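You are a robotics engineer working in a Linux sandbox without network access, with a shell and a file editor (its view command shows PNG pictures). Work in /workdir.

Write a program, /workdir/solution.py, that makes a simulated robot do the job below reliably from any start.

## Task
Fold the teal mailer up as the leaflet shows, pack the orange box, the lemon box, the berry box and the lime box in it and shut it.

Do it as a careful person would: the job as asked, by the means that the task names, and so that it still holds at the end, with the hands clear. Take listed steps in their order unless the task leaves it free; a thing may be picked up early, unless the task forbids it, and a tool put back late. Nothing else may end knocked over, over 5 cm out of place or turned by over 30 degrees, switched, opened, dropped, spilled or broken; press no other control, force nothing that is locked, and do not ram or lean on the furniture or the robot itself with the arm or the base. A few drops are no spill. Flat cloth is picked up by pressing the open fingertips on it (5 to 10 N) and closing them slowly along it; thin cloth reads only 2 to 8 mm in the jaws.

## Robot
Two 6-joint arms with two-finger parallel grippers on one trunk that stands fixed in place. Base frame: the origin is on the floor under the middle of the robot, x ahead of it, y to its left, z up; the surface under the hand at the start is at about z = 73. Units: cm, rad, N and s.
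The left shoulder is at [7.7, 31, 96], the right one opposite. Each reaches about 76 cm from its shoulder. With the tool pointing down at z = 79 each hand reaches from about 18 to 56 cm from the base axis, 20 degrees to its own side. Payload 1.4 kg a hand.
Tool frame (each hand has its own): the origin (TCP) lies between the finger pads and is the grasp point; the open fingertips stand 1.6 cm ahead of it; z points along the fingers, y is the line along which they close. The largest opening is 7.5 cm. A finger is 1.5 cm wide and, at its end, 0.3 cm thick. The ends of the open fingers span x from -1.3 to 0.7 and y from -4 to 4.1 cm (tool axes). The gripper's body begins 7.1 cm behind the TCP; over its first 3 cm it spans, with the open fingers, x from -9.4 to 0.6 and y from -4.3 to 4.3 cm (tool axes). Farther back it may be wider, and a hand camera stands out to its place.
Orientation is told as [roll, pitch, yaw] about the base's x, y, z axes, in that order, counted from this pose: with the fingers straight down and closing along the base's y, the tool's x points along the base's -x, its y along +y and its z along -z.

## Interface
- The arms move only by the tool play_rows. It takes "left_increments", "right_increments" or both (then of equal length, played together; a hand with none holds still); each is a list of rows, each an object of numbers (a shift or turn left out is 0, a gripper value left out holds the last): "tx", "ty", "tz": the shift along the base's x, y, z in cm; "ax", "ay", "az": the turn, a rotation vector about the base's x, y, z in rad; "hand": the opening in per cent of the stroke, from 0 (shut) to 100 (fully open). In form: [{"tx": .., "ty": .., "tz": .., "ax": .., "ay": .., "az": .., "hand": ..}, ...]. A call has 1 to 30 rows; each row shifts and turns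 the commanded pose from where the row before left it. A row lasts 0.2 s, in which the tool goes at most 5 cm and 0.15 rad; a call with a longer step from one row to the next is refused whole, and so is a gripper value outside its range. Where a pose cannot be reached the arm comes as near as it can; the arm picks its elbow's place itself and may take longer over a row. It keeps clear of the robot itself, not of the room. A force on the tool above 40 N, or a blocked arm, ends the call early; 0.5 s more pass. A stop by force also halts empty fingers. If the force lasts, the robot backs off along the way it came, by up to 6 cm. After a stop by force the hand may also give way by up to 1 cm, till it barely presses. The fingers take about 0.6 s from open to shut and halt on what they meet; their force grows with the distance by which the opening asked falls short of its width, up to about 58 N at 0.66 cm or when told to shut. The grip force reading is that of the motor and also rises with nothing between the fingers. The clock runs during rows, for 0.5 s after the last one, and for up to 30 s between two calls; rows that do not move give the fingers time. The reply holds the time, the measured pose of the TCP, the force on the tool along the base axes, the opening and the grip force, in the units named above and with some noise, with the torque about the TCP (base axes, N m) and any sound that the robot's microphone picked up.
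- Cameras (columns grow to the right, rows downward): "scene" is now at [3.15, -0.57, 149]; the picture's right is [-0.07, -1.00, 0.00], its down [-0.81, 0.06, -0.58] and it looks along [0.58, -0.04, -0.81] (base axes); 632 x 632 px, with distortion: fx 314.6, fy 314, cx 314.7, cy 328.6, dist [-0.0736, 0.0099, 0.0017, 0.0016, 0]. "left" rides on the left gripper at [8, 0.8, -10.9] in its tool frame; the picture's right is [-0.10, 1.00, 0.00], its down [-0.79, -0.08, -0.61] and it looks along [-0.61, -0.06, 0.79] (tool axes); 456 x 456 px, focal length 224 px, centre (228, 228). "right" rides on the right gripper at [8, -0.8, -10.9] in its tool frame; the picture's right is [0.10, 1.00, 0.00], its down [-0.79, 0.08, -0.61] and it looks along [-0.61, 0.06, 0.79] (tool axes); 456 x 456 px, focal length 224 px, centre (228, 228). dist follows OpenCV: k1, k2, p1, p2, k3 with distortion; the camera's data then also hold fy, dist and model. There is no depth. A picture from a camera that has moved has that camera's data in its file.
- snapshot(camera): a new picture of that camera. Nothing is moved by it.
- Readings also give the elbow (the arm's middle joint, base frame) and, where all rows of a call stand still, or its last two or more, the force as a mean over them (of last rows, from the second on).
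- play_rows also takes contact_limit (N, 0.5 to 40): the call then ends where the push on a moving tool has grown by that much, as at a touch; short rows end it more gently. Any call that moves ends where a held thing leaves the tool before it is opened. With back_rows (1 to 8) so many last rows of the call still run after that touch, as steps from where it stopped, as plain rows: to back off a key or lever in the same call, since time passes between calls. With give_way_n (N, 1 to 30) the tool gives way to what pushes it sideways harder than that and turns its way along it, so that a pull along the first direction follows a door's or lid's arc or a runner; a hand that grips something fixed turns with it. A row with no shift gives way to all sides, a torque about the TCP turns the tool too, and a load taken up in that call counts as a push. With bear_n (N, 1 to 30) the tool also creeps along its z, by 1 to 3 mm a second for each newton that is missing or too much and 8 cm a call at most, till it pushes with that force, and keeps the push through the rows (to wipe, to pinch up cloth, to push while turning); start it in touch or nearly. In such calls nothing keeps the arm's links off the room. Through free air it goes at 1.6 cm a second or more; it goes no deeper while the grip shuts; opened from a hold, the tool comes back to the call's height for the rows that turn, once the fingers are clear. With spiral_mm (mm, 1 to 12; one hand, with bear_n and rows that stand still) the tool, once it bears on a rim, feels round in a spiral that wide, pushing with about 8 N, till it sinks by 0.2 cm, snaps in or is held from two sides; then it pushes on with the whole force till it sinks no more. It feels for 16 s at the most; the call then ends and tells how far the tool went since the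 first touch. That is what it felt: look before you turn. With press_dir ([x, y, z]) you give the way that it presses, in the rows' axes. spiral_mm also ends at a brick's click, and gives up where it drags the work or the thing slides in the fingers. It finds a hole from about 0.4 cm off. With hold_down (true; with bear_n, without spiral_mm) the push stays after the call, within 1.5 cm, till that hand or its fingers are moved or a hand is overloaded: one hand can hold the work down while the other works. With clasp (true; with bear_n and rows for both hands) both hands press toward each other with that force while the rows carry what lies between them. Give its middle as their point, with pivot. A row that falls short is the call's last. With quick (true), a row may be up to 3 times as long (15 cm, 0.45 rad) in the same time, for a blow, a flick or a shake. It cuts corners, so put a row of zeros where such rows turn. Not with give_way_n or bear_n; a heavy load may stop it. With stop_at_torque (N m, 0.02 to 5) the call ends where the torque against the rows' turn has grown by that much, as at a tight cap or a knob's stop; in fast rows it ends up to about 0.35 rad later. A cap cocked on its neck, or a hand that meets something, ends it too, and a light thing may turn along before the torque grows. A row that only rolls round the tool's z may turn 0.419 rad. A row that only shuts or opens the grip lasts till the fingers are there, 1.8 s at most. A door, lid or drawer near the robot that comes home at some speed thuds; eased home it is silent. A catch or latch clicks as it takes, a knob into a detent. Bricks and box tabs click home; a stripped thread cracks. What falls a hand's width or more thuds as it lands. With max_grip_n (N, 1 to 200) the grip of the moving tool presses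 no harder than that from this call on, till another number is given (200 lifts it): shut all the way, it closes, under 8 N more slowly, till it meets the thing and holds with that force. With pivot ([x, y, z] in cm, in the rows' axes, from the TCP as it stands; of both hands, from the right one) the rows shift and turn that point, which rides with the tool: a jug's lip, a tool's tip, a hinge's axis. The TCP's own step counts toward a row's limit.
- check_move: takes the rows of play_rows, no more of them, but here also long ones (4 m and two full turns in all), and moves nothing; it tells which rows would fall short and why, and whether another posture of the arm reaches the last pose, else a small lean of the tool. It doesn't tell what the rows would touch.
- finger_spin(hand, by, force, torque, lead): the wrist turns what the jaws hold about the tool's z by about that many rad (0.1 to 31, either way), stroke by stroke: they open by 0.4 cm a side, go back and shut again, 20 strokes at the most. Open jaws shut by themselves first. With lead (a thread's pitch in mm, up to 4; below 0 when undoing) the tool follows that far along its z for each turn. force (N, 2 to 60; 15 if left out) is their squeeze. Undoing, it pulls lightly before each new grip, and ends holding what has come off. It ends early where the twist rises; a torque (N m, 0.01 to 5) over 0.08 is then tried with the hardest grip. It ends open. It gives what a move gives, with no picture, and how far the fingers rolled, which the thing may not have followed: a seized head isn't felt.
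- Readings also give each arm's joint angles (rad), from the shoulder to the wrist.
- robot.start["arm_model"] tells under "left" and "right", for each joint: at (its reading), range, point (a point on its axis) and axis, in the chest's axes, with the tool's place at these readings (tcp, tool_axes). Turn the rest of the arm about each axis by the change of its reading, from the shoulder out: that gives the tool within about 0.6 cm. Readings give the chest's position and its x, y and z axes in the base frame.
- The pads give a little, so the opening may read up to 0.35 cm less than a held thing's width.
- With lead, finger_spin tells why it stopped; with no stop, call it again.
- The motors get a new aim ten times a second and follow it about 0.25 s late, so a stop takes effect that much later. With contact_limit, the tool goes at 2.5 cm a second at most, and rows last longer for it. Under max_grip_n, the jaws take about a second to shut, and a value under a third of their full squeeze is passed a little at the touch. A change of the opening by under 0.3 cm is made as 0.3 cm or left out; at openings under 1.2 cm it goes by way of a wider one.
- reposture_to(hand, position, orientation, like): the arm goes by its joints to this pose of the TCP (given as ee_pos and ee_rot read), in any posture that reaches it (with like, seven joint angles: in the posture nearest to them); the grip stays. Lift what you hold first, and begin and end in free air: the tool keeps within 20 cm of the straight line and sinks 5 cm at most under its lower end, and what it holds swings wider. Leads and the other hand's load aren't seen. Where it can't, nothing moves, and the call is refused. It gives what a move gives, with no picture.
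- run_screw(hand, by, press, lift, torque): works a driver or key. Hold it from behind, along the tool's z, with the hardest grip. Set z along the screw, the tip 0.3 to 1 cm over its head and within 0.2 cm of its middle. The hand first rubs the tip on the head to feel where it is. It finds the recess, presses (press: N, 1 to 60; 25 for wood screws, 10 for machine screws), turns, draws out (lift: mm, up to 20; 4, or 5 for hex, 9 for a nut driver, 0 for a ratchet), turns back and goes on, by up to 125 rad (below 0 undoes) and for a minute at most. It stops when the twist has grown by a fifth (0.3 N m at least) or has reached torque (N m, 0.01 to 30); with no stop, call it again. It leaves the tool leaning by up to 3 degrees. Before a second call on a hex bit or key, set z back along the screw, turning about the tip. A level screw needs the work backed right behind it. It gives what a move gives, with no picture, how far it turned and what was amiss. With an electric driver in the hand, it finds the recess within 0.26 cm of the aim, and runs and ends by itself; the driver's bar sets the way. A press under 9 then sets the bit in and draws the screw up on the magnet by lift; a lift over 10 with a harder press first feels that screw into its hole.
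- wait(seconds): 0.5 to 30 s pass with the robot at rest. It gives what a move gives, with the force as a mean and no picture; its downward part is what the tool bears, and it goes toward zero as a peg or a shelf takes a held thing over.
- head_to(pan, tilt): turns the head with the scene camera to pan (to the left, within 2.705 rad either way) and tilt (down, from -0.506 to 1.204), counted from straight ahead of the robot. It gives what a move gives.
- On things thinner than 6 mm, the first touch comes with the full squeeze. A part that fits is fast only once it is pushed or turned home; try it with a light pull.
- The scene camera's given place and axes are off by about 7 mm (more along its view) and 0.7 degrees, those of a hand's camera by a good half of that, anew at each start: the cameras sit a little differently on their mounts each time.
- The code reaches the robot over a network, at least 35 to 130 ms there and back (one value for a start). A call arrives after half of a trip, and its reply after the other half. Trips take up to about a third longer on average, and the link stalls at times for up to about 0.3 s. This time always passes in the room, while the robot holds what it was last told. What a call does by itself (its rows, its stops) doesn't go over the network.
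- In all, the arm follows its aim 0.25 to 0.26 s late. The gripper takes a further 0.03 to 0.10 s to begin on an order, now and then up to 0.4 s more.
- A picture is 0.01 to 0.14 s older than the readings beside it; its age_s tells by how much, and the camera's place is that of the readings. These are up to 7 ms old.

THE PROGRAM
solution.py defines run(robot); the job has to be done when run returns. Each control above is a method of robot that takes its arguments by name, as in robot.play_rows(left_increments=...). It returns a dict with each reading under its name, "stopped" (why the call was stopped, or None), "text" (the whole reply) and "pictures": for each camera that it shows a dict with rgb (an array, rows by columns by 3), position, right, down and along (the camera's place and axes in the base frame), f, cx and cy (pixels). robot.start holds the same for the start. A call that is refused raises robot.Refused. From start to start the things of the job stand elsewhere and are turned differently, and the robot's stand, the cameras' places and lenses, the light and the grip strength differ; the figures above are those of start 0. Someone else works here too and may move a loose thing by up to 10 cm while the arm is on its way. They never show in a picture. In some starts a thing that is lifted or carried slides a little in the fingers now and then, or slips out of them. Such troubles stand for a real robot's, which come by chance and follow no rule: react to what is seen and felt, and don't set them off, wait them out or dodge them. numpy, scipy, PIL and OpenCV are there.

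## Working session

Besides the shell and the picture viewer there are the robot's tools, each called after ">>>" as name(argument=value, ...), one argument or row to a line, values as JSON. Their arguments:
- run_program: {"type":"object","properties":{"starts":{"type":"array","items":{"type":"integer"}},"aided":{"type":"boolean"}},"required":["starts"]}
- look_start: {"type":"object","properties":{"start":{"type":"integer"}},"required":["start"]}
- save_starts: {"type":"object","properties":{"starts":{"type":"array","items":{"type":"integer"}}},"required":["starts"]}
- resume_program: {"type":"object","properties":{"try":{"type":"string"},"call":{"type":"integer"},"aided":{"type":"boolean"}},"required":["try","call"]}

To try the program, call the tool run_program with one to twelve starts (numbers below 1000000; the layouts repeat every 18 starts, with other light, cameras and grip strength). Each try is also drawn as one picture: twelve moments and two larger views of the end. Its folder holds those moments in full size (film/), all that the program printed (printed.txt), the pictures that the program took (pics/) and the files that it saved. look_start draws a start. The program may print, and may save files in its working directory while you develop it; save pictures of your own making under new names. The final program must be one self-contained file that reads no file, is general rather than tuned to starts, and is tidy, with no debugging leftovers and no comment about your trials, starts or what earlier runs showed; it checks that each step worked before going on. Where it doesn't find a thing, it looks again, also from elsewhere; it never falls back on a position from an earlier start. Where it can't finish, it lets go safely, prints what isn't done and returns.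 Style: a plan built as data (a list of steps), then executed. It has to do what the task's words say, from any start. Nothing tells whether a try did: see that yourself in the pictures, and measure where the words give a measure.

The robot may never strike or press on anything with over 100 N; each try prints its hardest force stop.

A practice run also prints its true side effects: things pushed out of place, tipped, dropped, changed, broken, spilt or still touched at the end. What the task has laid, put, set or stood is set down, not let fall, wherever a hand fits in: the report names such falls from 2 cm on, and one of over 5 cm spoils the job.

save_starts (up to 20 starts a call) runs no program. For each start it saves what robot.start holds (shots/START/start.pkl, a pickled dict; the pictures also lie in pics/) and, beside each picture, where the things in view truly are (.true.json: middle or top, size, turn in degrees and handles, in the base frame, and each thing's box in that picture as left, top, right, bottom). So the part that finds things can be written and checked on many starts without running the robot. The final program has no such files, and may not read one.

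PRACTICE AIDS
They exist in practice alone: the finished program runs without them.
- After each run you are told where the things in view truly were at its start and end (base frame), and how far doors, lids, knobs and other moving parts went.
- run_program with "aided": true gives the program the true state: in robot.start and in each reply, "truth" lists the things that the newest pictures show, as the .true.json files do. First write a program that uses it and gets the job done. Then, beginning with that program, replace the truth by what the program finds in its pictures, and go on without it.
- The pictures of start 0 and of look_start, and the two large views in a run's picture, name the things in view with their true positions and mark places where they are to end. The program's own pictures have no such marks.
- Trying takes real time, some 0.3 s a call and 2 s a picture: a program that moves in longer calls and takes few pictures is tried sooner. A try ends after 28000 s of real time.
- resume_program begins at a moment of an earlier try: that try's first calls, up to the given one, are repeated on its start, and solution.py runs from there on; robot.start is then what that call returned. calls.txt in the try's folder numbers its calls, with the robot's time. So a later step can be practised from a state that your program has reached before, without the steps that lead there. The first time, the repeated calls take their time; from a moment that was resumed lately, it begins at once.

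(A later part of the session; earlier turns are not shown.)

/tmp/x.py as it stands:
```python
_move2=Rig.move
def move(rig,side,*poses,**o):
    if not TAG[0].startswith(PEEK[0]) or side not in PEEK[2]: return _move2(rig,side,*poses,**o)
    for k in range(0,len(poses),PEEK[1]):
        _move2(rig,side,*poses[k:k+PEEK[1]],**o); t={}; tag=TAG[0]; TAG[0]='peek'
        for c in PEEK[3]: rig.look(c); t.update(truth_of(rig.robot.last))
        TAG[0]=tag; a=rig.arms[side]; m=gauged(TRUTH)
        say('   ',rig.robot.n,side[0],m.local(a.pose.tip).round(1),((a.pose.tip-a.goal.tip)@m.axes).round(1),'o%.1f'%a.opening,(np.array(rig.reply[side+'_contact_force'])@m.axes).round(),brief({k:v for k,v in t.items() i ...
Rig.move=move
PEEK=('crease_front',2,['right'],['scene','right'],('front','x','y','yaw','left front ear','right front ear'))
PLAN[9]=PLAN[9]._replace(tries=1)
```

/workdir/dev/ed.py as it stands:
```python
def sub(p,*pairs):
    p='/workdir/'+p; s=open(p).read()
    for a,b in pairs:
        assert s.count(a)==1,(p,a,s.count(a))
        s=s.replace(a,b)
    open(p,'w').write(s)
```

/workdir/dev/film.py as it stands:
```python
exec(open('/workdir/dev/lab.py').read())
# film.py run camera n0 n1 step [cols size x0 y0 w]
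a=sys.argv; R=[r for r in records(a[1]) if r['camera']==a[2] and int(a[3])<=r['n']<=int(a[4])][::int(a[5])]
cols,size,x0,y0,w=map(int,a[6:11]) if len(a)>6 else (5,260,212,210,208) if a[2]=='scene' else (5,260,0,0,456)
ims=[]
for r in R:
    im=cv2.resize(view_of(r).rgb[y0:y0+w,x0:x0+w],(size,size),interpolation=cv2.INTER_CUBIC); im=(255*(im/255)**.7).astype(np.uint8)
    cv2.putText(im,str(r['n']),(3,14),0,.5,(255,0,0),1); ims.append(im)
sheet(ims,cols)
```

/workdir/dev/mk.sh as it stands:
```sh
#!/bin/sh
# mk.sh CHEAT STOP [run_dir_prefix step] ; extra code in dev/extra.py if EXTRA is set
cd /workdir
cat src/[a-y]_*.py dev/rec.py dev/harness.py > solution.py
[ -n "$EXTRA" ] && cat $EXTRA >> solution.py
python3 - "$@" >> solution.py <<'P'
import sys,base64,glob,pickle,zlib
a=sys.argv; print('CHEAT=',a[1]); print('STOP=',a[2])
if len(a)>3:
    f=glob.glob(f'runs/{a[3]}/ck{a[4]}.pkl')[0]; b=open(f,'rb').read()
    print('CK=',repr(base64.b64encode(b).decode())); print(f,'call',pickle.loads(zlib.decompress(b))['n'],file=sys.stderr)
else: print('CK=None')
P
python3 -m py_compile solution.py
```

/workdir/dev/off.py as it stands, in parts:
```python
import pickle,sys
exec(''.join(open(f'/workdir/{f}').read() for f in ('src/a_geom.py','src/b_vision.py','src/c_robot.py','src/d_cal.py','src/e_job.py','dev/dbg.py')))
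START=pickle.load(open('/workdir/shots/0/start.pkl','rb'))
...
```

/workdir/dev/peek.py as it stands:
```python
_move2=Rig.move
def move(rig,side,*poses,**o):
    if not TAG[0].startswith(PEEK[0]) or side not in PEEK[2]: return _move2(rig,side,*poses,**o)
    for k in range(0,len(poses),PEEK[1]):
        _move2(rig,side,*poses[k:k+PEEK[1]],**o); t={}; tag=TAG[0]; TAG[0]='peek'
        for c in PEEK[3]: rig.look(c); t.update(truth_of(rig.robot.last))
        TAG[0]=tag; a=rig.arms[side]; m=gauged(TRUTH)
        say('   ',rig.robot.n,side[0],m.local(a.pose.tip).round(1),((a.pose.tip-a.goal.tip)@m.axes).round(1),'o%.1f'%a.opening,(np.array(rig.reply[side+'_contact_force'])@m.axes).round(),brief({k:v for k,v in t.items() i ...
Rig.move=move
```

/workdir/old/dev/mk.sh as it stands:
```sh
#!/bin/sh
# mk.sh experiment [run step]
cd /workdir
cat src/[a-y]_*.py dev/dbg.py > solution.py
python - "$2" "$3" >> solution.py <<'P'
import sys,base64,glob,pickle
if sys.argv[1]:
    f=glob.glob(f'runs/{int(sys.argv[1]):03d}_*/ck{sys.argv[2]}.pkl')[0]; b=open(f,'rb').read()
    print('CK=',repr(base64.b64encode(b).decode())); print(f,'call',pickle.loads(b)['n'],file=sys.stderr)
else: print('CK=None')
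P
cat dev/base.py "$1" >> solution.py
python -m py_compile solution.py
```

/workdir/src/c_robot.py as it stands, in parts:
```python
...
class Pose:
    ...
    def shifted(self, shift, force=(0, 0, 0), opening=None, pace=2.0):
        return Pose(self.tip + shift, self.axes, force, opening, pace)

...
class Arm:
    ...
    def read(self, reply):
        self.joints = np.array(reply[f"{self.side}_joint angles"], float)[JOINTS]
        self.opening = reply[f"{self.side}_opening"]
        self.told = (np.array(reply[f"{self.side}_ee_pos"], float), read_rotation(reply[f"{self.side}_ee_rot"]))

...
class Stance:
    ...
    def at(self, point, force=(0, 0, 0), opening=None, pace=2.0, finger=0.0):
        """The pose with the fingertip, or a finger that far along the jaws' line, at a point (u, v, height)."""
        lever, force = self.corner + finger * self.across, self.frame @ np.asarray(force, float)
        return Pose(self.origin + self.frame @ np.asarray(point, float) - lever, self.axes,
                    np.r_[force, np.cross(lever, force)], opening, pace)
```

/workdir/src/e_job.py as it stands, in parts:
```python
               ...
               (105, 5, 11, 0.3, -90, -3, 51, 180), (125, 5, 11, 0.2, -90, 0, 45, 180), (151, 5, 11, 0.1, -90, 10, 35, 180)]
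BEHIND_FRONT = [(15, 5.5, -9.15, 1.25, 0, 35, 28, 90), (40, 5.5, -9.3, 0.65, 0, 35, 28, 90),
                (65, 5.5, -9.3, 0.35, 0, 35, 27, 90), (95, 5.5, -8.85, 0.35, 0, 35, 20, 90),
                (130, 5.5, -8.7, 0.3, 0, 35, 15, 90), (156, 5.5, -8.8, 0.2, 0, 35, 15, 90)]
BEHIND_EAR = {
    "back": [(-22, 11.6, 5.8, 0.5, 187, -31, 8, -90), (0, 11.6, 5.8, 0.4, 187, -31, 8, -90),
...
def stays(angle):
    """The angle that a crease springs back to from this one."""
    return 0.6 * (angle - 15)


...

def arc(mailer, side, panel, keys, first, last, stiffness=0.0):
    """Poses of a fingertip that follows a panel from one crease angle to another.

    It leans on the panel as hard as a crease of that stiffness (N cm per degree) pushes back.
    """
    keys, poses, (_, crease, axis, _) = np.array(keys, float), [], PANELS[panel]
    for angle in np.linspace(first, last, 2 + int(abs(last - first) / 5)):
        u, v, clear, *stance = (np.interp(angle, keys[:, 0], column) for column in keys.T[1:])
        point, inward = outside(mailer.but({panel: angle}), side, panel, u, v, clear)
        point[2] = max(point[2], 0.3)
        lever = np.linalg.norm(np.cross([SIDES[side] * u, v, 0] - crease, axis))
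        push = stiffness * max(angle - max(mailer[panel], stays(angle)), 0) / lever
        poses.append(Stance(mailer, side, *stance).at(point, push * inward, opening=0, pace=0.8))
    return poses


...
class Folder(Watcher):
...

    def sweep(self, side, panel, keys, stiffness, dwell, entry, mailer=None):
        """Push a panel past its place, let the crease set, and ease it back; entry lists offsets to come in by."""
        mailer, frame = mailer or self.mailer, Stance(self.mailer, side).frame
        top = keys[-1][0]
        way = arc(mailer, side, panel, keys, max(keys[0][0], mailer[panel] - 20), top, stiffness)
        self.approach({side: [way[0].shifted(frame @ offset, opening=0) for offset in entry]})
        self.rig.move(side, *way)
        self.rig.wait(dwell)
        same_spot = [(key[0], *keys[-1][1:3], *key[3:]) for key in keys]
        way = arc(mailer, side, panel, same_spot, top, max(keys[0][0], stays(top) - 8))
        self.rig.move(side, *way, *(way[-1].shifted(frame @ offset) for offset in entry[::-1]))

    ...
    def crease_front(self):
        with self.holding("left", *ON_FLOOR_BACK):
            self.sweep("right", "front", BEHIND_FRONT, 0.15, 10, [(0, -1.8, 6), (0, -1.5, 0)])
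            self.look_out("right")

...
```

>>> resume_program(
  try="097_start3",
  call=168,
  aided=true,
)

```text
start 3: the program ran to its end; ended at 384 s after 71 calls; force stops 0; side effects: none; picture: runs/099_start3/film.png
truly, at the start (base frame, cm): teal mailer middle [43.3, -1.9, 73.1], turned -56.0 degrees; orange box middle [56.4, 30.6, 73.9], turned -11.0 degrees; teal mailer inside top [43.6, -1.6, 73.2], turned -56.0 degrees; lemon box middle [47.3, -26.7, 73.9], turned -168.0 degrees; berry box middle [69.2, 22.3, 73.9], turned 143.0 degrees; lime box middle [60.8, -21.5, 73.9], turned -82.0 degrees; teal mailer left inner wall middle [34.2, 11.5, 73.1], turned to -0.0 degrees (shut 90.0, open 0.0); teal mailer left wall top middle [35.7, 9.3, 73.1], turned to -0.0 degrees (shut 90.0, open 0.0); teal mailer left outer wall middle [37.2, 7.1, 73.1], turned to -0.0 degrees (shut 90.0, open 0.0); teal mailer left back ear middle [43.6, 10.6, 73.1], turned to 0.0 degrees (shut 90.0, open 0.0); teal mailer left front ear middle [31.6, 2.5, 73.1], turned to -0.0 degrees (shut 90.0, open 0.0); teal mailer left lid wing middle [50.4, 14.1, 73.1], turned to 0.0 degrees (shut 90.0, open 0.0); teal mailer front wall middle [37.2, -6.0, 73.1], turned to 0.0 degrees (shut 90.0, open 0.0); teal mailer back wall middle [49.4, 2.3, 73.1], turned to -0.0 degrees (shut 90.0, open 0.0); teal mailer lid middle [55.4, 6.4, 73.1], turned to -0.0 degrees (shut 90.0, open 0.0); teal mailer right front ear middle [43.0, -14.3, 73.1], turned to -0.0 degrees (shut 90.0, open 0.0)
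truly, at the end (base frame, cm): teal mailer middle [36.8, 2.3, 73.1], turned -85.0 degrees; orange box middle [56.4, 30.6, 73.9], turned -11.0 degrees; teal mailer inside top [37.2, 2.4, 73.2], turned -85.0 degrees; lemon box middle [47.3, -26.7, 73.9], turned -168.0 degrees; berry box middle [38.6, 30.0, 73.9], turned -180.0 degrees; lime box middle [38.7, -32.7, 73.9], turned 0.0 degrees; flask cup middle [52.5, -60.0, 89.6], turned -90.0 degrees; cracked liner middle [54.5, -44.0, 81.7], turned 90.0 degrees; teal mailer left inner wall middle [35.4, 18.5, 73.1], turned to 0.7 degrees (shut 90.0, open 0.0); teal mailer left lid wing middle [41.7, 12.1, 83.0], turned to 0.2 degrees (shut 90.0, open 0.0); flask casing middle [52.5, -60.0, 80.5], turned -90.0 degrees; teal mailer left wall top middle [35.7, 15.8, 73.1], turned to -0.7 degrees (shut 90.0, open 0.0); mill crank middle [54.0, 55.3, 76.1], turned -90.0 degrees; teal mailer left front ear middle [28.9, 11.8, 74.0], turned to 0.4 degrees (shut 90.0, open 0.0); teal mailer right inner wall middle [38.2, -13.8, 73.1], turned to -0.1 degrees (shut 90.0, open 0.0); teal mailer left outer wall middle [35.9, 13.1, 73.1], turned to 0.0 degrees (shut 90.0, open 0.0)
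truly, parts that move: teal mailer left inner wall turns from 90 (shut) to 0 (open) degrees: -0 at the start, -0 to 0.9 on the way, 0.7 at the end; teal mailer left wall top turns from 90 (shut) to 0 (open) degrees: -0 at the start, -0.7 to -0 on the way, -0.7 at the end; teal mailer left outer wall turns from 90 (shut) to 0 (open) degrees: -0 at the start, -0.1 to 2.2 on the way, 0 at the end; teal mailer left back ear turns from 90 (shut) to 0 (open) degrees: 0 at the start, -6.8 to 0.2 on the way, -1.3 at the end; teal mailer left front ear turns from 90 (shut) to 0 (open) degrees: -0 at the start, -0 to 0.4 on the way, 0.4 at the end; teal mailer left lid wing turns from 90 (shut) to 0 (open) degrees: 0 at the start, 0 to 0.2 on the way, 0.2 at the end; teal mailer front wall turns from 90 (shut) to 0 (open) degrees: 0 at the start, 0 to 21.8 on the way, 21.8 at the end; teal mailer back wall turns from 90 (shut) to 0 (open) degrees: -0 at the start, -0.2 to 143.8 on the way, 84.7 at the end
DONE 7
c 239 cpu 6 {}
```

```bash
cd /workdir; cat runs/099_start3/log.txt | cut -c1-170; (cat dev/peek.py; echo "PEEK=('crease_front',2,['right'],['scene','right'],('front','x','y','yaw','left front ear','right front ear'))"; echo "PLAN[9]=PLAN[9]._replace(tries=1)") > /tmp/x.py; EXTRA=/tmp/x.py sh dev/mk.sh 0 10 097_start4 9
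```

```text
== 6 c169
[c169 t295] raise_back
    183 r [ 8.7 14.5  0.7] [ 0.4  0.1 -0. ] o0.0 [ 2.  2. -0.] x=36.4 y=2.1 yaw=-89 rw=36
    185 r [ 7.9 13.8  2.7] [ 0.8  0.4 -0.4] o0.0 [ 2.  3. -4.] x=36.6 y=2.2 yaw=-87 rw=43 lid=4 back=11
    187 r [ 7.7 11.5  4.9] [ 0.8  0.5 -0.7] o0.0 [ 2.  2. -2.] x=36.9 y=2.3 yaw=-85 rw=38 lid=8 back=32
    189 r [7.  8.8 7.3] [ 0.5  0.5 -0.3] o0.0 [ 1.  5. -1.] x=36.9 y=2.4 yaw=-85 rw=21 lid=5 back=63
    191 r [7.1 5.8 8.3] [ 0.9  0.6 -0.2] o0.0 [ 4.  5. -1.] x=36.9 y=2.4 yaw=-85 rw=21 lid=5 back=85
    193 r [5.9 3.4 8.5] [-0.2  0.2  0.3] o0.0 [-0.  3. -1.] x=36.9 y=2.4 yaw=-85 rw=20 lid=5 back=102
    196 r [6.  5.6 8.9] [-0.2  0.4  0.4] o0.0 [-1. -3.  0.] x=36.9 y=2.4 yaw=-85 rw=20 lid=4 back=88
    198 r [6.3 8.4 8.2] [-0.2  0.2  0.5] o0.0 [ 0. -4.  0.] x=36.9 y=2.4 yaw=-85 rw=20 lid=3
    200 r [ 6.8 11.2  6.4] [-0.1  0.4  0.5] o0.0 [ 0. -4.  1.] x=36.9 y=2.4 yaw=-85 rw=20 back=56
    202 r [ 7.  11.7  5.8] [-0.1  0.3  0.5] o0.0 [ 1. -5.  1.] x=36.9 y=2.4 yaw=-85 rw=20 back=53
    211 r [6.4 9.5 7.3] [-0.2 -0.1  0.3] o0.0 [ 1.  3. -2.] x=36.9 y=2.3 yaw=-85 rw=23 back=60
    213 r [6.2 6.4 8.6] [-0.1  0.1  0.3] o0.0 [ 1.  3. -2.] x=36.9 y=2.4 yaw=-85 rw=20 back=82
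    215 r [5.6 3.5 7.9] [-0.2 -0.1  0.6] o0.0 [ 1.  4. -1.] x=36.9 y=2.3 yaw=-85 rw=20 lid=3 back=103
    217 r [5.4 1.3 6.2] [-0.2 -0.4  0.3] o0.0 [ 1.  4. -1.] x=36.9 y=2.3 yaw=-85 rw=20 lid=3 back=123
    219 r [ 5.4 -0.1  5. ] [-0.1 -0.2  0.2] o0.0 [-1.  5. -1.] x=36.9 y=2.3 yaw=-85 rw=20 lid=3 back=138
    221 r [ 5.  -0.3  4.1] [-0.4  0.5  0.9] o0.0 [-0.  3.  1.] x=36.9 y=2.3 yaw=-85 rw=20 lid=8 back=143
    224 r [5.1 0.6 5.1] [-0.3  0.6  0.7] o0.0 [-0. -2.  0.] x=36.8 y=2.3 yaw=-85 rw=20 lid=3 back=134
    226 r [5.3 1.9 6.1] [-0.2  0.5  0.5] o0.0 [-1. -3.  0.] x=36.8 y=2.3 yaw=-85 rw=20 lid=3 back=120
    228 r [5.5 3.7 6.7] [-0.2  0.4  0.5] o0.0 [-0. -4. -0.] x=36.8 y=2.3 yaw=-85 rw=20 lid=2 back=105
    230 r [5.8 5.7 6.4] [-0.   0.2  0.5] o0.0 [-1. -4.  1.] x=36.8 y=2.3 yaw=-85 rw=20 back=89
    232 r [14.7  5.9  8.5] [-0.1  0.4  0.8] o0.0 [-1. -4.  1.] x=36.8 y=2.3 yaw=-85 rw=20
     -> front=27 back=88 lid=-3 tuck=2 lo=3 lr=-6 li=-2 rbe=-3 rw=18 x=36.8 y=2.0 yaw=-85 ERR lr-5runs/097_start4/ck9.pkl call 253
```

>>> resume_program(
  try="097_start4",
  call=253,
  aided=true,
)

```text
start 4: the program ran to its end; ended at 515 s after 96 calls; force stops 0; side effects: none; picture: runs/100_start4/film.png
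truly, at the start (base frame, cm): teal mailer middle [41.3, -4.6, 73.1], turned -123.0 degrees; orange box middle [55.4, 28.7, 73.9], turned 22.0 degrees; teal mailer inside top [41.6, -4.9, 73.2], turned -123.0 degrees; berry box middle [67.8, 20.0, 73.9], turned -137.0 degrees; lime box middle [64.4, -16.7, 74.0], turned -178.0 degrees; teal mailer right front ear middle [29.7, -9.2, 73.1], turned to -0.0 degrees (shut 90.0, open 0.0); teal mailer right wall top middle [33.9, -16.0, 73.1], turned to -0.0 degrees (shut 90.0, open 0.0); teal mailer right outer wall middle [35.4, -13.7, 73.1], turned to -0.0 degrees (shut 90.0, open 0.0); teal mailer right inner wall middle [32.4, -18.2, 73.1], turned to -0.0 degrees (shut 90.0, open 0.0); teal mailer right back ear middle [41.8, -17.1, 73.1], turned to 0.0 degrees (shut 90.0, open 0.0); teal mailer front wall middle [35.1, -0.6, 73.1], turned to -0.0 degrees (shut 90.0, open 0.0); teal mailer back wall middle [47.5, -8.7, 73.1], turned to -0.0 degrees (shut 90.0, open 0.0); teal mailer right lid wing middle [48.7, -20.5, 73.1], turned to 0.0 degrees (shut 90.0, open 0.0); teal mailer lid middle [53.6, -12.7, 73.1], turned to -0.0 degrees (shut 90.0, open 0.0); teal mailer left front ear middle [40.8, 7.8, 73.1], turned to -0.0 degrees (shut 90.0, open 0.0); teal mailer left outer wall middle [47.2, 4.4, 73.1], turned to -0.0 degrees (shut 90.0, open 0.0)
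truly, at the end (base frame, cm): teal mailer middle [40.9, 1.9, 73.1], turned -92.0 degrees; orange box middle [55.4, 28.7, 73.9], turned 22.0 degrees; teal mailer inside top [41.3, 1.9, 73.2], turned -92.0 degrees; lemon box middle [36.5, -27.3, 73.9], turned 0.0 degrees; berry box middle [37.5, 30.1, 73.9], turned -179.0 degrees; lime box middle [36.2, -33.9, 73.9], turned -179.0 degrees; flask cup middle [52.5, -60.0, 89.6], turned -90.0 degrees; cracked liner middle [54.5, -44.0, 81.7], turned 90.0 degrees; flask casing middle [52.5, -60.0, 80.5], turned -90.0 degrees; teal mailer left inner wall middle [41.4, 18.1, 73.1], turned to 0.0 degrees (shut 90.0, open 0.0); teal mailer left front ear middle [34.1, 12.2, 73.9], turned to 0.4 degrees (shut 90.0, open 0.0); mill crank middle [54.0, 55.3, 76.1], turned -90.0 degrees; teal mailer left wall top middle [41.3, 15.4, 73.1], turned to -0.0 degrees (shut 90.0, open 0.0); teal mailer left lid wing middle [48.0, 11.0, 82.9], turned to 0.1 degrees (shut 90.0, open 0.0); teal mailer right inner wall middle [40.4, -14.3, 73.1], turned to 0.1 degrees (shut 90.0, open 0.0); teal mailer left outer wall middle [41.3, 12.7, 73.1], turned to 0.0 degrees (shut 90.0, open 0.0)
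truly, parts that move: teal mailer right front ear turns from 90 (shut) to 0 (open) degrees: -0 at the start, -0 to 0.2 on the way, 0.2 at the end; teal mailer right wall top turns from 90 (shut) to 0 (open) degrees: -0 at the start, -0.1 to -0 on the way, -0.1 at the end; teal mailer right outer wall turns from 90 (shut) to 0 (open) degrees: -0 at the start, -0.1 to 0.3 on the way, 0.2 at the end; teal mailer right inner wall turns from 90 (shut) to 0 (open) degrees: -0 at the start, -0 to 0.1 on the way, 0.1 at the end; teal mailer right back ear turns from 90 (shut) to 0 (open) degrees: 0 at the start, -6.5 to 0.4 on the way, -1.3 at the end; teal mailer front wall turns from 90 (shut) to 0 (open) degrees: -0 at the start, -0 to 38.4 on the way, 18.7 at the end; teal mailer back wall turns from 90 (shut) to 0 (open) degrees: -0 at the start, -0.1 to 143.6 on the way, 79 at the end; teal mailer right lid wing turns from 90 (shut) to 0 (open) degrees: 0 at the start, 0 to 43.8 on the way, 23.4 at the end
FAILED 9 could not crease the front wall
c 349 cpu 6 {}
```

```bash
cd /workdir; cat runs/100_start4/log.txt | cut -c1-170 | head -14; python3 dev/film.py 100 right 0 290 1 4 330
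```

```text
== 9 c254
[c254 t451] crease_front
    269 r [ 5.2 -9.6  0.8] [ 0.1 -0.2  0. ] o0.0 [-0. -2. -2.] x=40.8 y=2.0 yaw=-92 front=19
    272 r [ 5.2 -9.5  1.8] [ 0.1 -0.3  0. ] o0.0 [ 0. -1. -3.] x=40.8 y=2.0 yaw=-92 front=26
    275 r [ 4.8 -8.5  3.2] [-0.3  0.3  0.6] o0.0 [-0.  1.  0.] x=40.8 y=2.0 yaw=-92 front=19
    278 r [ 4.8 -7.7  4.1] [-0.3  0.6  0.8] o0.0 [ 0. -1. -1.] x=40.8 y=2.0 yaw=-92 front=19
    281 r [ 4.8 -7.1  4.8] [-0.3  0.5  0.9] o0.0 [ 1. -0. -2.] x=40.8 y=2.0 yaw=-92 front=19
    284 r [ 4.9 -6.1  5.1] [-0.2  0.8  0.8] o0.0 [-0. -0. -2.] x=40.8 y=2.0 yaw=-92 front=19
    287 r [ 5.  -5.2  5.4] [-0.1  1.   1. ] o0.0 [ 1. -2.  0.] x=40.8 y=2.0 yaw=-92 front=19
    290 r [ 5.1 -4.6  5. ] [0.  0.9 0.6] o0.0 [ 2. -2.  1.] x=40.8 y=2.0 yaw=-92 front=19
    293 r [ 5.2 -3.8  4.7] [0.1 1.  0.4] o0.0 [ 0. -1.  1.] x=40.8 y=2.0 yaw=-92 front=19
    296 r [ 5.2 -3.2  4.5] [0.1 0.9 0.3] o0.0 [ 1. -2.  1.] x=40.8 y=2.0 yaw=-92 front=19
    299 r [ 5.4 -2.7  4.1] [0.3 0.7 0.1] o0.0 [ 1. -1.  0.] x=40.8 y=2.0 yaw=-92 front=19
    302 r [ 5.6 -2.2  3.5] [ 0.5  0.7 -0.1] o0.0 [ 1. -2.  1.] x=40.8 y=2.0 yaw=-92 front=19Traceback (most recent call last):
  File "/workdir/dev/film.py", line 4, in <module>
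    cols,size,x0,y0,w=map(int,a[6:11]) if len(a)>6 else (5,260,212,210,208) if a[2]=='scene' else (5,260,0,0,456)
    ^^^^^^^^^^^^^^^^^
ValueError: not enough values to unpack (expected 5, got 2)
```

```bash
cd /workdir; python3 dev/film.py 100 right 0 282 1 3 400 78 150 300
```

```text
(no output)
```

View /tmp/g.png

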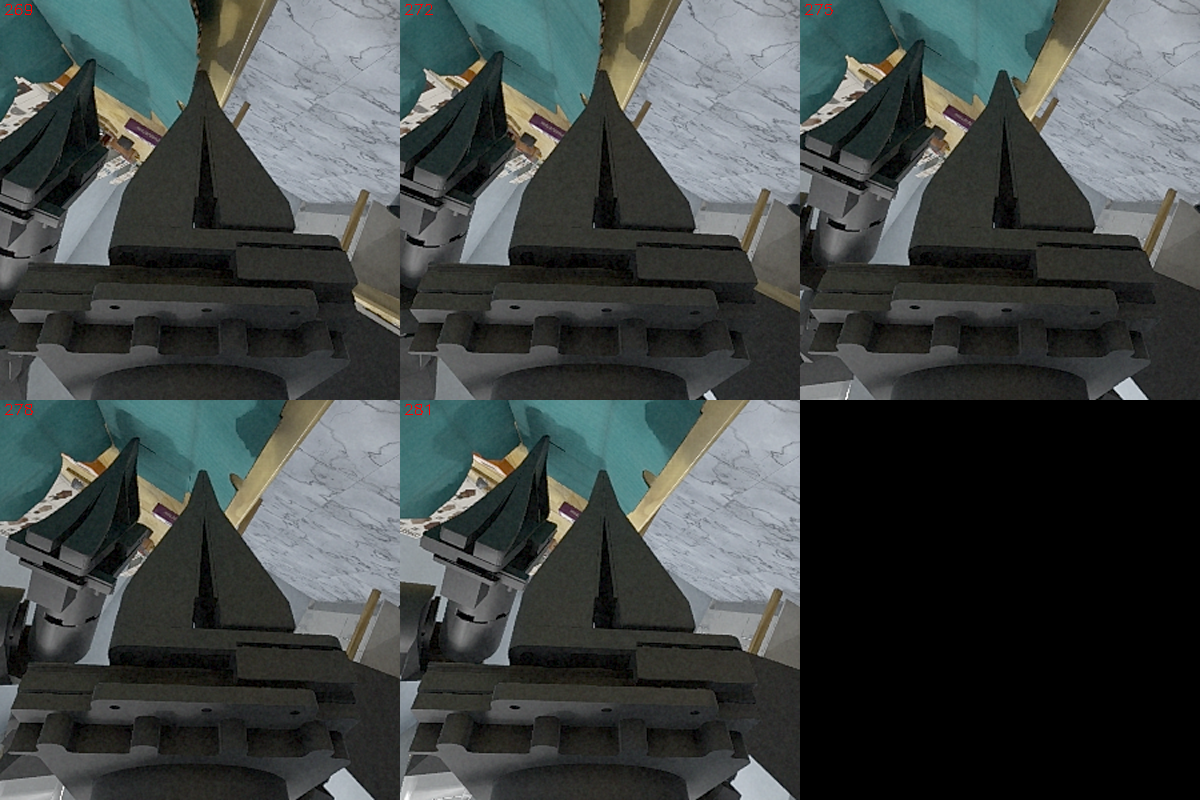

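```bash
cd /workdir; python3 - <<'E'
exec(open('dev/ed.py').read())
sub('src/e_job.py',('''BEHIND_FRONT = [(15, 5.5, -9.15, 1.25, 0, 35, 28, 90), (40, 5.5, -9.3, 0.65, 0, 35, 28, 90),
                (65, 5.5, -9.3, 0.35, 0, 35, 27, 90), (95, 5.5, -8.85, 0.35, 0, 35, 20, 90),
                (130, 5.5, -8.7, 0.3, 0, 35, 15, 90), (156, 5.5, -8.8, 0.2, 0, 35, 15, 90)]
''','''BEHIND_FRONT = [(15, 5, -8.8, 1.05, 0, 35, 35, 90), (35, 5, -8.6, 0.6, 0, 35, 36, 90), (55, 5, -8.5, 0.15, 0, 35, 36, 90),
                (95, 5, -8.4, 0.1, 0, 35, 25, 90), (130, 5, -8.4, 0.1, 0, 35, 18, 90), (156, 5, -8.6, 0.1, 0, 35, 15, 90)]
'''),
('def arc(mailer, side, panel, keys, first, last, stiffness=0.0):','def arc(mailer, side, panel, keys, first, last, stiffness=0.0, gap=0):'),
('''.at(point, push * inward, opening=0, pace=0.8))''','''.at(point, push * inward, gap, 0.8, -gap / 2))'''),
('def sweep(self, side, panel, keys, stiffness, dwell, entry, mailer=None):','def sweep(self, side, panel, keys, stiffness, dwell, entry, mailer=None, gap=0):'),
('mailer[panel] - 20), top, stiffness)','mailer[panel] - 20), top, stiffness, gap)'),
('way[0].shifted(frame @ offset, opening=0) for offset in entry','way[0].shifted(frame @ offset, opening=gap) for offset in entry'),
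('max(keys[0][0], stays(top) - 8))','max(keys[0][0], stays(top) - 8), 0, gap)'),
('[(0, -1.8, 6), (0, -1.5, 0)])','[(0, -1.4, 6), (0, -1.9, 0)], gap=4)'))
E
cat dev/dry.py | head -50; (cat dev/peek.py; echo "PEEK=('crease_front',3,['right'],['scene'],('front','x','y','yaw','left front ear','right front ear'))"; echo "PLAN[9]=PLAN[9]._replace(tries=1)") > /tmp/x.py; EXTRA=/tmp/x.py sh dev/mk.sh 0 10 097_start4 9
```

```text
exec(open('/workdir/dev/lab.py').read())
src=open('/workdir/dev/off.py').read(); exec(src[src.index("START="):src.index("import json,glob")])
class FakeRobot:
    class Refused(Exception): pass
    start=START
    def wait(s,**k): return None
NOTES={}
def note(k,v): NOTES[k]=min(NOTES.get(k,99),v)
def play(self,tracks,holding=False,**o):
    count=max(len(r) for r in tracks.values()); job=JOB[0]
    for k in range(count):
        for side,rows in tracks.items():
            q,f,op=row_at(rows,(k+1)/count); a=self.arms[side]; a.wanted=a.joints=q; a.force=f
            if op is not None: a.opening=max(op,3.05 if job.carrying==side or o.get('max_grip_n')==15 and job.mode=='box' else 0) if job.mode!='lift' or op>=STROKE else op+2.8
            p=a.pose; lo,hi=a.chain.limits.T; lo=lo.copy(); lo[2]=.35; mg=np.degrees(np.minimum(q-lo,hi-q))
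            if mg.min()<3: note(f'{side[0]}.j{mg.argmin()}',mg.min())
            b=min((p.tip+p.axes@pt)[0]-least for pt,least in BODY_LIMITS)
            w=p.tip+p.axes@[0,0,-21.6]
            if b<0 and abs(w[1])<30 and w[2]<99: note(f'{side[0]}.body',b)
        if k%2==0 and (SW[0] or k%6==0):
            Cs={h:cloud(h,a.pose,a.opening,a.joints)[0] for h,a in self.arms.items()}
            d=cKDTree(np.vstack(list(Cs['left'].values()))[::3]).query(np.vstack(list(Cs['right'].values()))[::3],distance_upper_bound=6)[0].min()
            if d<4: note('hands'+'~'*SW[0],d)
            if SW[0]:
                for h in tracks:
                    P=np.vstack([c[::4] for c in Cs[h].values()]); P=P[(np.abs(job.mailer.local(P))<[22,27,22]).all(1)]
                    for m in job.states if len(P) else ():
                        fr=m.frames()
                        for n in PANELS:
                            d=pdist(P,n,fr).min()
                            if d<1.5: note(f'{h[0]}~{n}',d)
Rig.play=play; Rig.wait=lambda s,t:None; Rig.settle=lambda s,*a,**k:None; Rig.look=lambda s,c:None
_mb=Rig.move_both; SW=[0]; JOB=[None]
def mb(self,paths,**o):
    SW[0]=int(any(p[0].pace is None for p in paths.values())); _mb(self,paths,**o)
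Rig.move_both=mb
Watcher.confirm=lambda s:None
def dry(x0,y0,only=None):
    job=JOB[0]=Job(FakeRobot()); job.table=T=object.__new__(Table); T.edges=(20,70,y0+37); T.top=np.ones((len(T.XS),len(T.YS)),bool)
    T.places={n:Mailer(dict(x=x,y=y0,yaw=-90.)) for n,x in (('first',x0),('flat',min(x0,35.5)),('upright',41.5))}
    job.mailer=T.places['first']; job.states=[job.mailer]; job.mode=''; job.rest(*SIDES); job.look_out(*SIDES)
    def do(step,force=False):
        if step.action[0] in (Job.survey,Job.park) or step.done(job) and not force: return
        for n in step.needs: do(n,n.action[0]==Job.right_walls and step.action==(Job.latch_side,'right'))
        act,*args=step.action; ex=step.expected if isinstance(step.expected,dict) else {}
        job.mode={Job.lift_edge:'lift',Job.pack:'box'}.get(act,'')
        if act==Job.pack:
            job.boxes[args[0]]=Box(np.array([38+10*(args[0] in('berry','lime')),y0+(28 if args[0] in('orange','berry') else -28),73.]),np.eye(3)); job.rest(*SIDES)
        NOTES.clear(); job.states=[job.mailer,job.mailer.but(ex)]
        if not only or act.__name__ in only:runs/097_start4/ck9.pkl call 253
```

>>> resume_program(
  try="097_start4",
  call=253,
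  aided=true,
)

```text
start 4: the program ran to its end; ended at 508 s after 54 calls; force stops 0; side effects: none; picture: runs/101_start4/film.png
truly, at the start (base frame, cm): teal mailer middle [41.3, -4.6, 73.1], turned -123.0 degrees; orange box middle [55.4, 28.7, 73.9], turned 22.0 degrees; teal mailer inside top [41.6, -4.9, 73.2], turned -123.0 degrees; berry box middle [67.8, 20.0, 73.9], turned -137.0 degrees; lime box middle [64.4, -16.7, 74.0], turned -178.0 degrees; teal mailer right front ear middle [29.7, -9.2, 73.1], turned to -0.0 degrees (shut 90.0, open 0.0); teal mailer right wall top middle [33.9, -16.0, 73.1], turned to -0.0 degrees (shut 90.0, open 0.0); teal mailer right outer wall middle [35.4, -13.7, 73.1], turned to -0.0 degrees (shut 90.0, open 0.0); teal mailer right inner wall middle [32.4, -18.2, 73.1], turned to -0.0 degrees (shut 90.0, open 0.0); teal mailer right back ear middle [41.8, -17.1, 73.1], turned to 0.0 degrees (shut 90.0, open 0.0); teal mailer front wall middle [35.1, -0.6, 73.1], turned to -0.0 degrees (shut 90.0, open 0.0); teal mailer back wall middle [47.5, -8.7, 73.1], turned to -0.0 degrees (shut 90.0, open 0.0); teal mailer right lid wing middle [48.7, -20.5, 73.1], turned to 0.0 degrees (shut 90.0, open 0.0); teal mailer lid middle [53.6, -12.7, 73.1], turned to -0.0 degrees (shut 90.0, open 0.0); teal mailer left front ear middle [40.8, 7.8, 73.1], turned to -0.0 degrees (shut 90.0, open 0.0); teal mailer left outer wall middle [47.2, 4.4, 73.1], turned to -0.0 degrees (shut 90.0, open 0.0)
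truly, at the end (base frame, cm): teal mailer middle [41.0, 1.9, 73.1], turned -91.0 degrees; orange box middle [55.4, 28.7, 73.9], turned 22.0 degrees; teal mailer inside top [41.4, 1.9, 73.2], turned -91.0 degrees; lemon box middle [36.5, -27.3, 73.9], turned 0.0 degrees; berry box middle [37.5, 30.1, 73.9], turned -179.0 degrees; lime box middle [36.2, -33.9, 73.9], turned -179.0 degrees; flask cup middle [52.5, -60.0, 89.6], turned -90.0 degrees; cracked liner middle [54.5, -44.0, 81.7], turned 90.0 degrees; teal mailer left inner wall middle [41.2, 18.1, 73.1], turned to 0.0 degrees (shut 90.0, open 0.0); flask casing middle [52.5, -60.0, 80.5], turned -90.0 degrees; teal mailer left front ear middle [36.0, 12.1, 75.4], turned to -1.2 degrees (shut 90.0, open 0.0); mill crank middle [54.0, 55.3, 76.1], turned -90.0 degrees; teal mailer left wall top middle [41.2, 15.4, 73.1], turned to -0.0 degrees (shut 90.0, open 0.0); teal mailer left lid wing middle [47.9, 11.1, 82.9], turned to 0.1 degrees (shut 90.0, open 0.0); teal mailer right inner wall middle [40.8, -14.3, 73.1], turned to 0.1 degrees (shut 90.0, open 0.0); teal mailer left outer wall middle [41.2, 12.7, 73.1], turned to 0.0 degrees (shut 90.0, open 0.0)
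truly, parts that move: teal mailer right front ear turns from 90 (shut) to 0 (open) degrees: -0 at the start, -10.6 to 0.2 on the way, -1.2 at the end; teal mailer right wall top turns from 90 (shut) to 0 (open) degrees: -0 at the start, -0.1 to -0 on the way, -0.1 at the end; teal mailer right outer wall turns from 90 (shut) to 0 (open) degrees: -0 at the start, -0 to 0.2 on the way, 0 at the end; teal mailer right inner wall turns from 90 (shut) to 0 (open) degrees: -0 at the start, -0 to 0.1 on the way, 0.1 at the end; teal mailer right back ear turns from 90 (shut) to 0 (open) degrees: 0 at the start, -1.4 to 0 on the way, -1.3 at the end; teal mailer front wall turns from 90 (shut) to 0 (open) degrees: -0 at the start, -0 to 142.7 on the way, 84.8 at the end; teal mailer back wall turns from 90 (shut) to 0 (open) degrees: -0 at the start, -0 to 79.2 on the way, 79.1 at the end; teal mailer right lid wing turns from 90 (shut) to 0 (open) degrees: 0 at the start, 0 to 23.5 on the way, 23.4 at the end
DONE 10
c 307 cpu 5 {}
```

```bash
cd /workdir; cat runs/101_start4/log.txt | cut -c1-170; (cat dev/peek.py; echo "PEEK=('crease_ears',3,['left'],['scene','left'],('front','x','y','yaw','left front ear','left back ear','tilt','right outer'))"; echo "PLAN[11]=PLAN[11]._replace(tries=1)") > /tmp/x.py; EXTRA=/tmp/x.py sh dev/mk.sh 0 12 097_start1 11
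```

```text
== 9 c254
[c254 t451] crease_front
    267 r [ 4.3 -7.2  2.2] [-0.3  0.  -0.1] o4.0 [-1. -0. -3.] x=40.8 y=2.0 yaw=-92 front=26
    269 r [ 4.4 -6.8  3.3] [-0.2 -0.3 -0.2] o4.0 [ 1. -2. -3.] x=40.8 y=2.0 yaw=-92 front=35
    271 r [ 4.4 -6.3  4.1] [-0.1 -0.5 -0.3] o4.0 [ 1. -3. -1.] x=40.8 y=2.0 yaw=-91 front=47
    273 r [ 4.4 -5.4  4.6] [-0.1 -0.4 -0.1] o4.0 [ 0. -3. -3.] x=40.9 y=2.0 yaw=-91 front=59
    275 r [ 4.5 -4.4  4.7] [-0.  -0.5 -0.1] o4.0 [ 1. -2. -1.] x=40.9 y=2.0 yaw=-91 front=70
    277 r [ 4.4 -3.1  4.8] [-0.1 -0.1  0.1] o4.0 [ 1. -3.  0.] x=40.9 y=2.0 yaw=-91 front=88
    279 r [ 4.5 -1.9  4.6] [-0.   0.2  0.2] o4.0 [ 1. -5.  1.] x=40.9 y=2.0 yaw=-91 front=104
    281 r [ 4.5 -0.9  4.2] [-0.   0.3  0.3] o4.0 [ 1. -4.  1.] x=40.9 y=2.0 yaw=-91 front=119
    283 r [ 4.6 -0.2  3.6] [0.  0.3 0.3] o4.0 [ 1. -3.  2.] x=40.9 y=2.0 yaw=-91 front=132
    285 r [4.6 0.3 2.9] [0.  0.1 0.4] o4.0 [ 2. -3.  6.] x=40.9 y=2.0 yaw=-91 lfe=-7 rfe=-7 front=142
    288 r [ 4.3 -0.2  3.4] [-0.2  0.1  0.3] o4.0 [-1.  2. -0.] x=41.0 y=2.0 yaw=-91 front=136
    290 r [ 4.4 -1.3  3.8] [-0.1 -0.4 -0.1] o4.0 [-1.  1.  0.] x=41.0 y=2.0 yaw=-91 front=119
    292 r [ 4.6 -2.3  4.2] [ 0.  -0.5 -0.2] o4.0 [-1.  3. -1.] x=41.0 y=2.0 yaw=-91 front=102
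    294 r [ 4.6 -3.1  4.7] [ 0.2 -0.3 -0.2] o4.0 [-1.  2. -1.] x=41.0 y=1.9 yaw=-91 front=91
    296 r [ 4.5 -4.   4.9] [ 0.1 -0.2 -0.1] o4.0 [-2.  2. -1.] x=41.0 y=1.9 yaw=-91 front=85
    298 r [ 4.5 -6.6  4.7] [ 0.1 -0.1 -0.2] o4.0 [-2.  1. -2.] x=41.0 y=1.9 yaw=-91 front=85
    300 r [ 4.1 -6.  11. ] [-0.2 -0.1  0.1] o4.0 [-1. -0. -1.] x=41.0 y=1.9 yaw=-91 front=85
     -> front=83 back=81 tuck=-2 lfe=6 lr=2 li=2 lw=-2 rfe=-2 rbe=2 rr=-2 rw=22 x=41.8 y=2.1 yaw=-90 ERR lfe+7runs/097_start1/ck11.pkl call 271
```

>>> resume_program(
  try="097_start1",
  call=271,
  aided=true,
)

```text
start 1: the program ran to its end; ended at 620 s after 129 calls; force stops 0; side effects: none; picture: runs/102_start1/film.png
truly, at the start (base frame, cm): teal mailer middle [48.8, 7.8, 73.1], turned -94.0 degrees; orange box middle [56.3, 28.3, 73.9], turned -66.0 degrees; teal mailer inside top [49.2, 7.7, 73.2], turned -94.0 degrees; lemon box middle [61.4, -24.0, 73.9], turned -153.0 degrees; berry box middle [65.8, 12.9, 74.1], turned -151.0 degrees; lime box middle [50.9, -29.8, 73.9], turned -26.0 degrees; teal mailer front wall middle [41.5, 8.3, 73.1], turned to -0.0 degrees (shut 90.0, open 0.0); teal mailer left front ear middle [42.4, 18.4, 73.1], turned to -0.0 degrees (shut 90.0, open 0.0); teal mailer right front ear middle [40.9, -1.8, 73.1], turned to -0.0 degrees (shut 90.0, open 0.0); teal mailer left outer wall middle [49.6, 18.5, 73.1], turned to 0.0 degrees (shut 90.0, open 0.0); teal mailer left wall top middle [49.8, 21.3, 73.1], turned to 0.0 degrees (shut 90.0, open 0.0); teal mailer right outer wall middle [48.1, -3.0, 73.1], turned to -0.0 degrees (shut 90.0, open 0.0); teal mailer left inner wall middle [50.0, 23.9, 73.1], turned to 0.0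 degrees (shut 90.0, open 0.0); cracked liner middle [54.5, -49.0, 81.7], turned 90.0 degrees; flask cup middle [52.5, -65.0, 89.6], turned -90.0 degrees; teal mailer right wall top middle [47.9, -5.7, 73.1], turned to -0.0 degrees (shut 90.0, open 0.0)
truly, at the end (base frame, cm): teal mailer middle [41.5, -0.8, 73.1], turned -90.0 degrees; orange box middle [37.4, 27.2, 73.9], turned 1.0 degrees; teal mailer inside top [41.9, -0.8, 73.2], turned -90.0 degrees; lemon box middle [36.9, -28.7, 73.9], turned 180.0 degrees; berry box middle [40.8, 34.0, 73.9], turned -180.0 degrees; lime box middle [50.9, -29.8, 73.9], turned -26.0 degrees; cracked liner middle [54.5, -49.0, 81.7], turned 90.0 degrees; flask cup middle [52.5, -65.0, 89.6], turned -90.0 degrees; mill crank middle [54.0, 50.3, 76.1], turned -90.0 degrees; teal mailer right inner wall middle [41.6, -17.0, 73.1], turned to 0.4 degrees (shut 90.0, open 0.0); teal mailer left inner wall middle [41.3, 15.4, 73.1], turned to 0.4 degrees (shut 90.0, open 0.0); teal mailer right wall top middle [41.6, -14.4, 73.1], turned to -0.4 degrees (shut 90.0, open 0.0); flask casing middle [52.5, -65.0, 80.5], turned -90.0 degrees; teal mailer right lid wing middle [48.6, -9.9, 82.8], turned to 22.0 degrees (shut 90.0, open 0.0); teal mailer right front ear middle [38.3, -8.9, 75.8], turned to 89.9 degrees (shut 90.0, open 0.0); teal mailer left wall top middle [41.3, 12.7, 73.1], turned to -0.5 degrees (shut 90.0, open 0.0)
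truly, parts that move: teal mailer front wall turns from 90 (shut) to 0 (open) degrees: -0 at the start, -0 to 147.7 on the way, 79.6 at the end; teal mailer left front ear turns from 90 (shut) to 0 (open) degrees: -0 at the start, -24.6 to 148.3 on the way, 87.8 at the end; teal mailer right front ear turns from 90 (shut) to 0 (open) degrees: -0 at the start, -24.6 to 152 on the way, 89.9 at the end; teal mailer left outer wall turns from 90 (shut) to 0 (open) degrees: 0 at the start, -0.1 to 0.3 on the way, 0.1 at the end; teal mailer left wall top turns from 90 (shut) to 0 (open) degrees: 0 at the start, -0.6 to 0 on the way, -0.5 at the end; teal mailer right outer wall turns from 90 (shut) to 0 (open) degrees: -0 at the start, -0.7 to 1.7 on the way, 0 at the end; teal mailer left inner wall turns from 90 (shut) to 0 (open) degrees: 0 at the start, 0 to 0.5 on the way, 0.4 at the end; teal mailer right wall top turns from 90 (shut) to 0 (open) degrees: -0 at the start, -0.5 to 0.2 on the way, -0.4 at the end
DONE 12
c 400 cpu 6 {}
```

```bash
cd /workdir; cat runs/102_start1/log.txt | cut -c1-130 | awk 'NR<4 || NR>18'; sed -n 271,300p runs/097_start1/calls.txt | tr '\n' ';'; ls runs/097_start1/film | tr '\n' ' '
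```

```text
== 11 c272
[c272 t520] crease_ears left
    284 l [-11.2   6.2   1. ] [-0.2  0.1 -0.1] o0.0 [-0.  4. -1.] x=41.4 y=-0.8 yaw=-89 lbe=4 lfe=-11
    333 l [-14.5   2.6   8.8] [0.2 0.4 0.4] o0.0 [ 1. -1. -2.] x=41.4 y=-0.8 yaw=-89 lbe=85 lfe=-11
    341 l [-11.   -6.1   1.1] [-0.   0.1  0.1] o0.0 [-0. -1.  2.] x=41.4 y=-0.8 yaw=-89 lfe=-7 lbe=85 front=79
    344 l [-11.2  -5.2   1.2] [ 0.  0. -0.] o0.0 [ 0. -2.  1.] x=41.4 y=-0.8 yaw=-89 lfe=4 lbe=85 front=79
    347 l [-11.1  -4.5   1.5] [-0.1 -0.2  0. ] o0.0 [ 0. -3.  0.] x=41.4 y=-0.8 yaw=-89 lfe=12 lbe=85 front=81
    350 l [-11.   -3.8   1.6] [-0.3 -0.3 -0.1] o0.0 [-1. -1.  1.] x=41.4 y=-0.8 yaw=-89 lfe=21 lbe=85 front=90
    353 l [-10.3  -3.2   1.8] [-0.2 -0.2 -0.1] o0.0 [-3. -3.  1.] x=41.5 y=-0.8 yaw=-89 lfe=44 lbe=85 front=90
    356 l [-9.6 -2.7  2. ] [-0.2 -0.2 -0. ] o0.0 [-2. -2.  1.] x=41.5 y=-0.8 yaw=-89 tilt=2 lfe=62 lbe=85 front=90
    359 l [-8.8 -2.1  2. ] [-0.2  0.2  0.1] o0.0 [-1. -2.  1.] x=41.5 y=-0.8 yaw=-89 lfe=83 lbe=84 front=90
    362 l [-8.  -2.   1.9] [-0.1  0.2  0.1] o0.0 [-1. -2.  1.] x=41.5 y=-0.8 yaw=-89 lfe=98 lbe=84 front=86
    365 l [-7.4 -2.   2. ] [-0.2  0.3  0.2] o0.0 [-2. -1.  0.] x=41.5 y=-0.8 yaw=-89 lfe=110 lbe=84 front=83
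    368 l [-6.6 -2.3  1.9] [-0.1  0.1  0.2] o0.0 [-1. -1.  1.] x=41.5 y=-0.8 yaw=-89 lfe=124 lbe=84 front=81
    371 l [-5.9 -2.8  1.7] [ 0.  -0.1  0. ] o0.0 [-1.  0.  0.] x=41.5 y=-0.8 yaw=-89 lfe=140 lbe=84 front=81
    374 l [-5.6 -3.2  1.6] [-0.  -0.1  0. ] o0.0 [-1. -2.  1.] x=41.5 y=-0.8 yaw=-89 lfe=148 lbe=84 front=81
    378 l [-6.2 -2.8  1.3] [-0.3 -0.1 -0.3] o0.0 [ 0.  2. -0.] x=41.5 y=-0.8 yaw=-89 lfe=141 lbe=84 front=80
    381 l [-6.8 -2.4  1.7] [-0.2  0.   0. ] o0.0 [ 0.  2. -1.] x=41.5 y=-0.8 yaw=-89 lfe=127 lbe=84 front=80
    384 l [-7.5 -2.2  1.8] [-0.3 -0.   0.1] o0.0 [ 1.  2. -1.] x=41.5 y=-0.8 yaw=-89 lfe=113 lbe=84 front=80
    387 l [-8.1 -2.2  1.7] [-0.1  0.   0. ] o0.0 [ 1.  2. -1.] x=41.5 y=-0.8 yaw=-89 lfe=101 lbe=84 front=80
    390 l [-8.8 -2.6  1.6] [-0.1 -0.1 -0.1] o0.0 [ 1.  2. -1.] x=41.5 y=-0.8 yaw=-89 lfe=88 lbe=84 front=80
    393 l [-14.5  -2.3   8.4] [-0.1  0.2  0.3] o0.0 [ 0. -0. -1.] x=41.5 y=-0.8 yaw=-89 lfe=88 lbe=84
     -> front=81 back=74 tuck=-5 lfe=91 lbe=86 lw=-2 rfe=89 rbe=85 rw=20 x=41.8 y=-1.1 yaw=-90 ERR 
271 520.1 s snapshot;272 524.7 s play_rows;273 526.1 s play_rows;274 526.8 s play_rows;275 527.6 s play_rows;276 529.4 s play_rows;277 534.7 s play_rows;278 535.9 s play_rows;279 536.6 s play_rows;280 542.3 s play_rows;281 545.1 s play_rows;282 552.6 s wait;283 557.5 s play_rows;284 558.7 s play_rows;285 559.9 s play_rows;286 560.7 s play_rows;287 561.5 s play_rows;288 562.3 s play_rows;289 567.9 s play_rows;290 571.1 s play_rows;291 578.7 s wait;292 583.5 s play_rows;293 588.5 s play_rows;294 590.9 s play_rows;295 592.1 s play_rows;296 592.2 s snapshot;297 592.3 s snapshot;298 592.4 s snapshot;299 596.9 s play_rows;300 598.2 s play_rows;00_0s.png 01_60s.png 02_94s.png 03_143s.png 04_185s.png 05_243s.png 06_309s.png 07_402s.png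 08_447s.png 09_553s.png 10_628s.png 11_690s.png 
```

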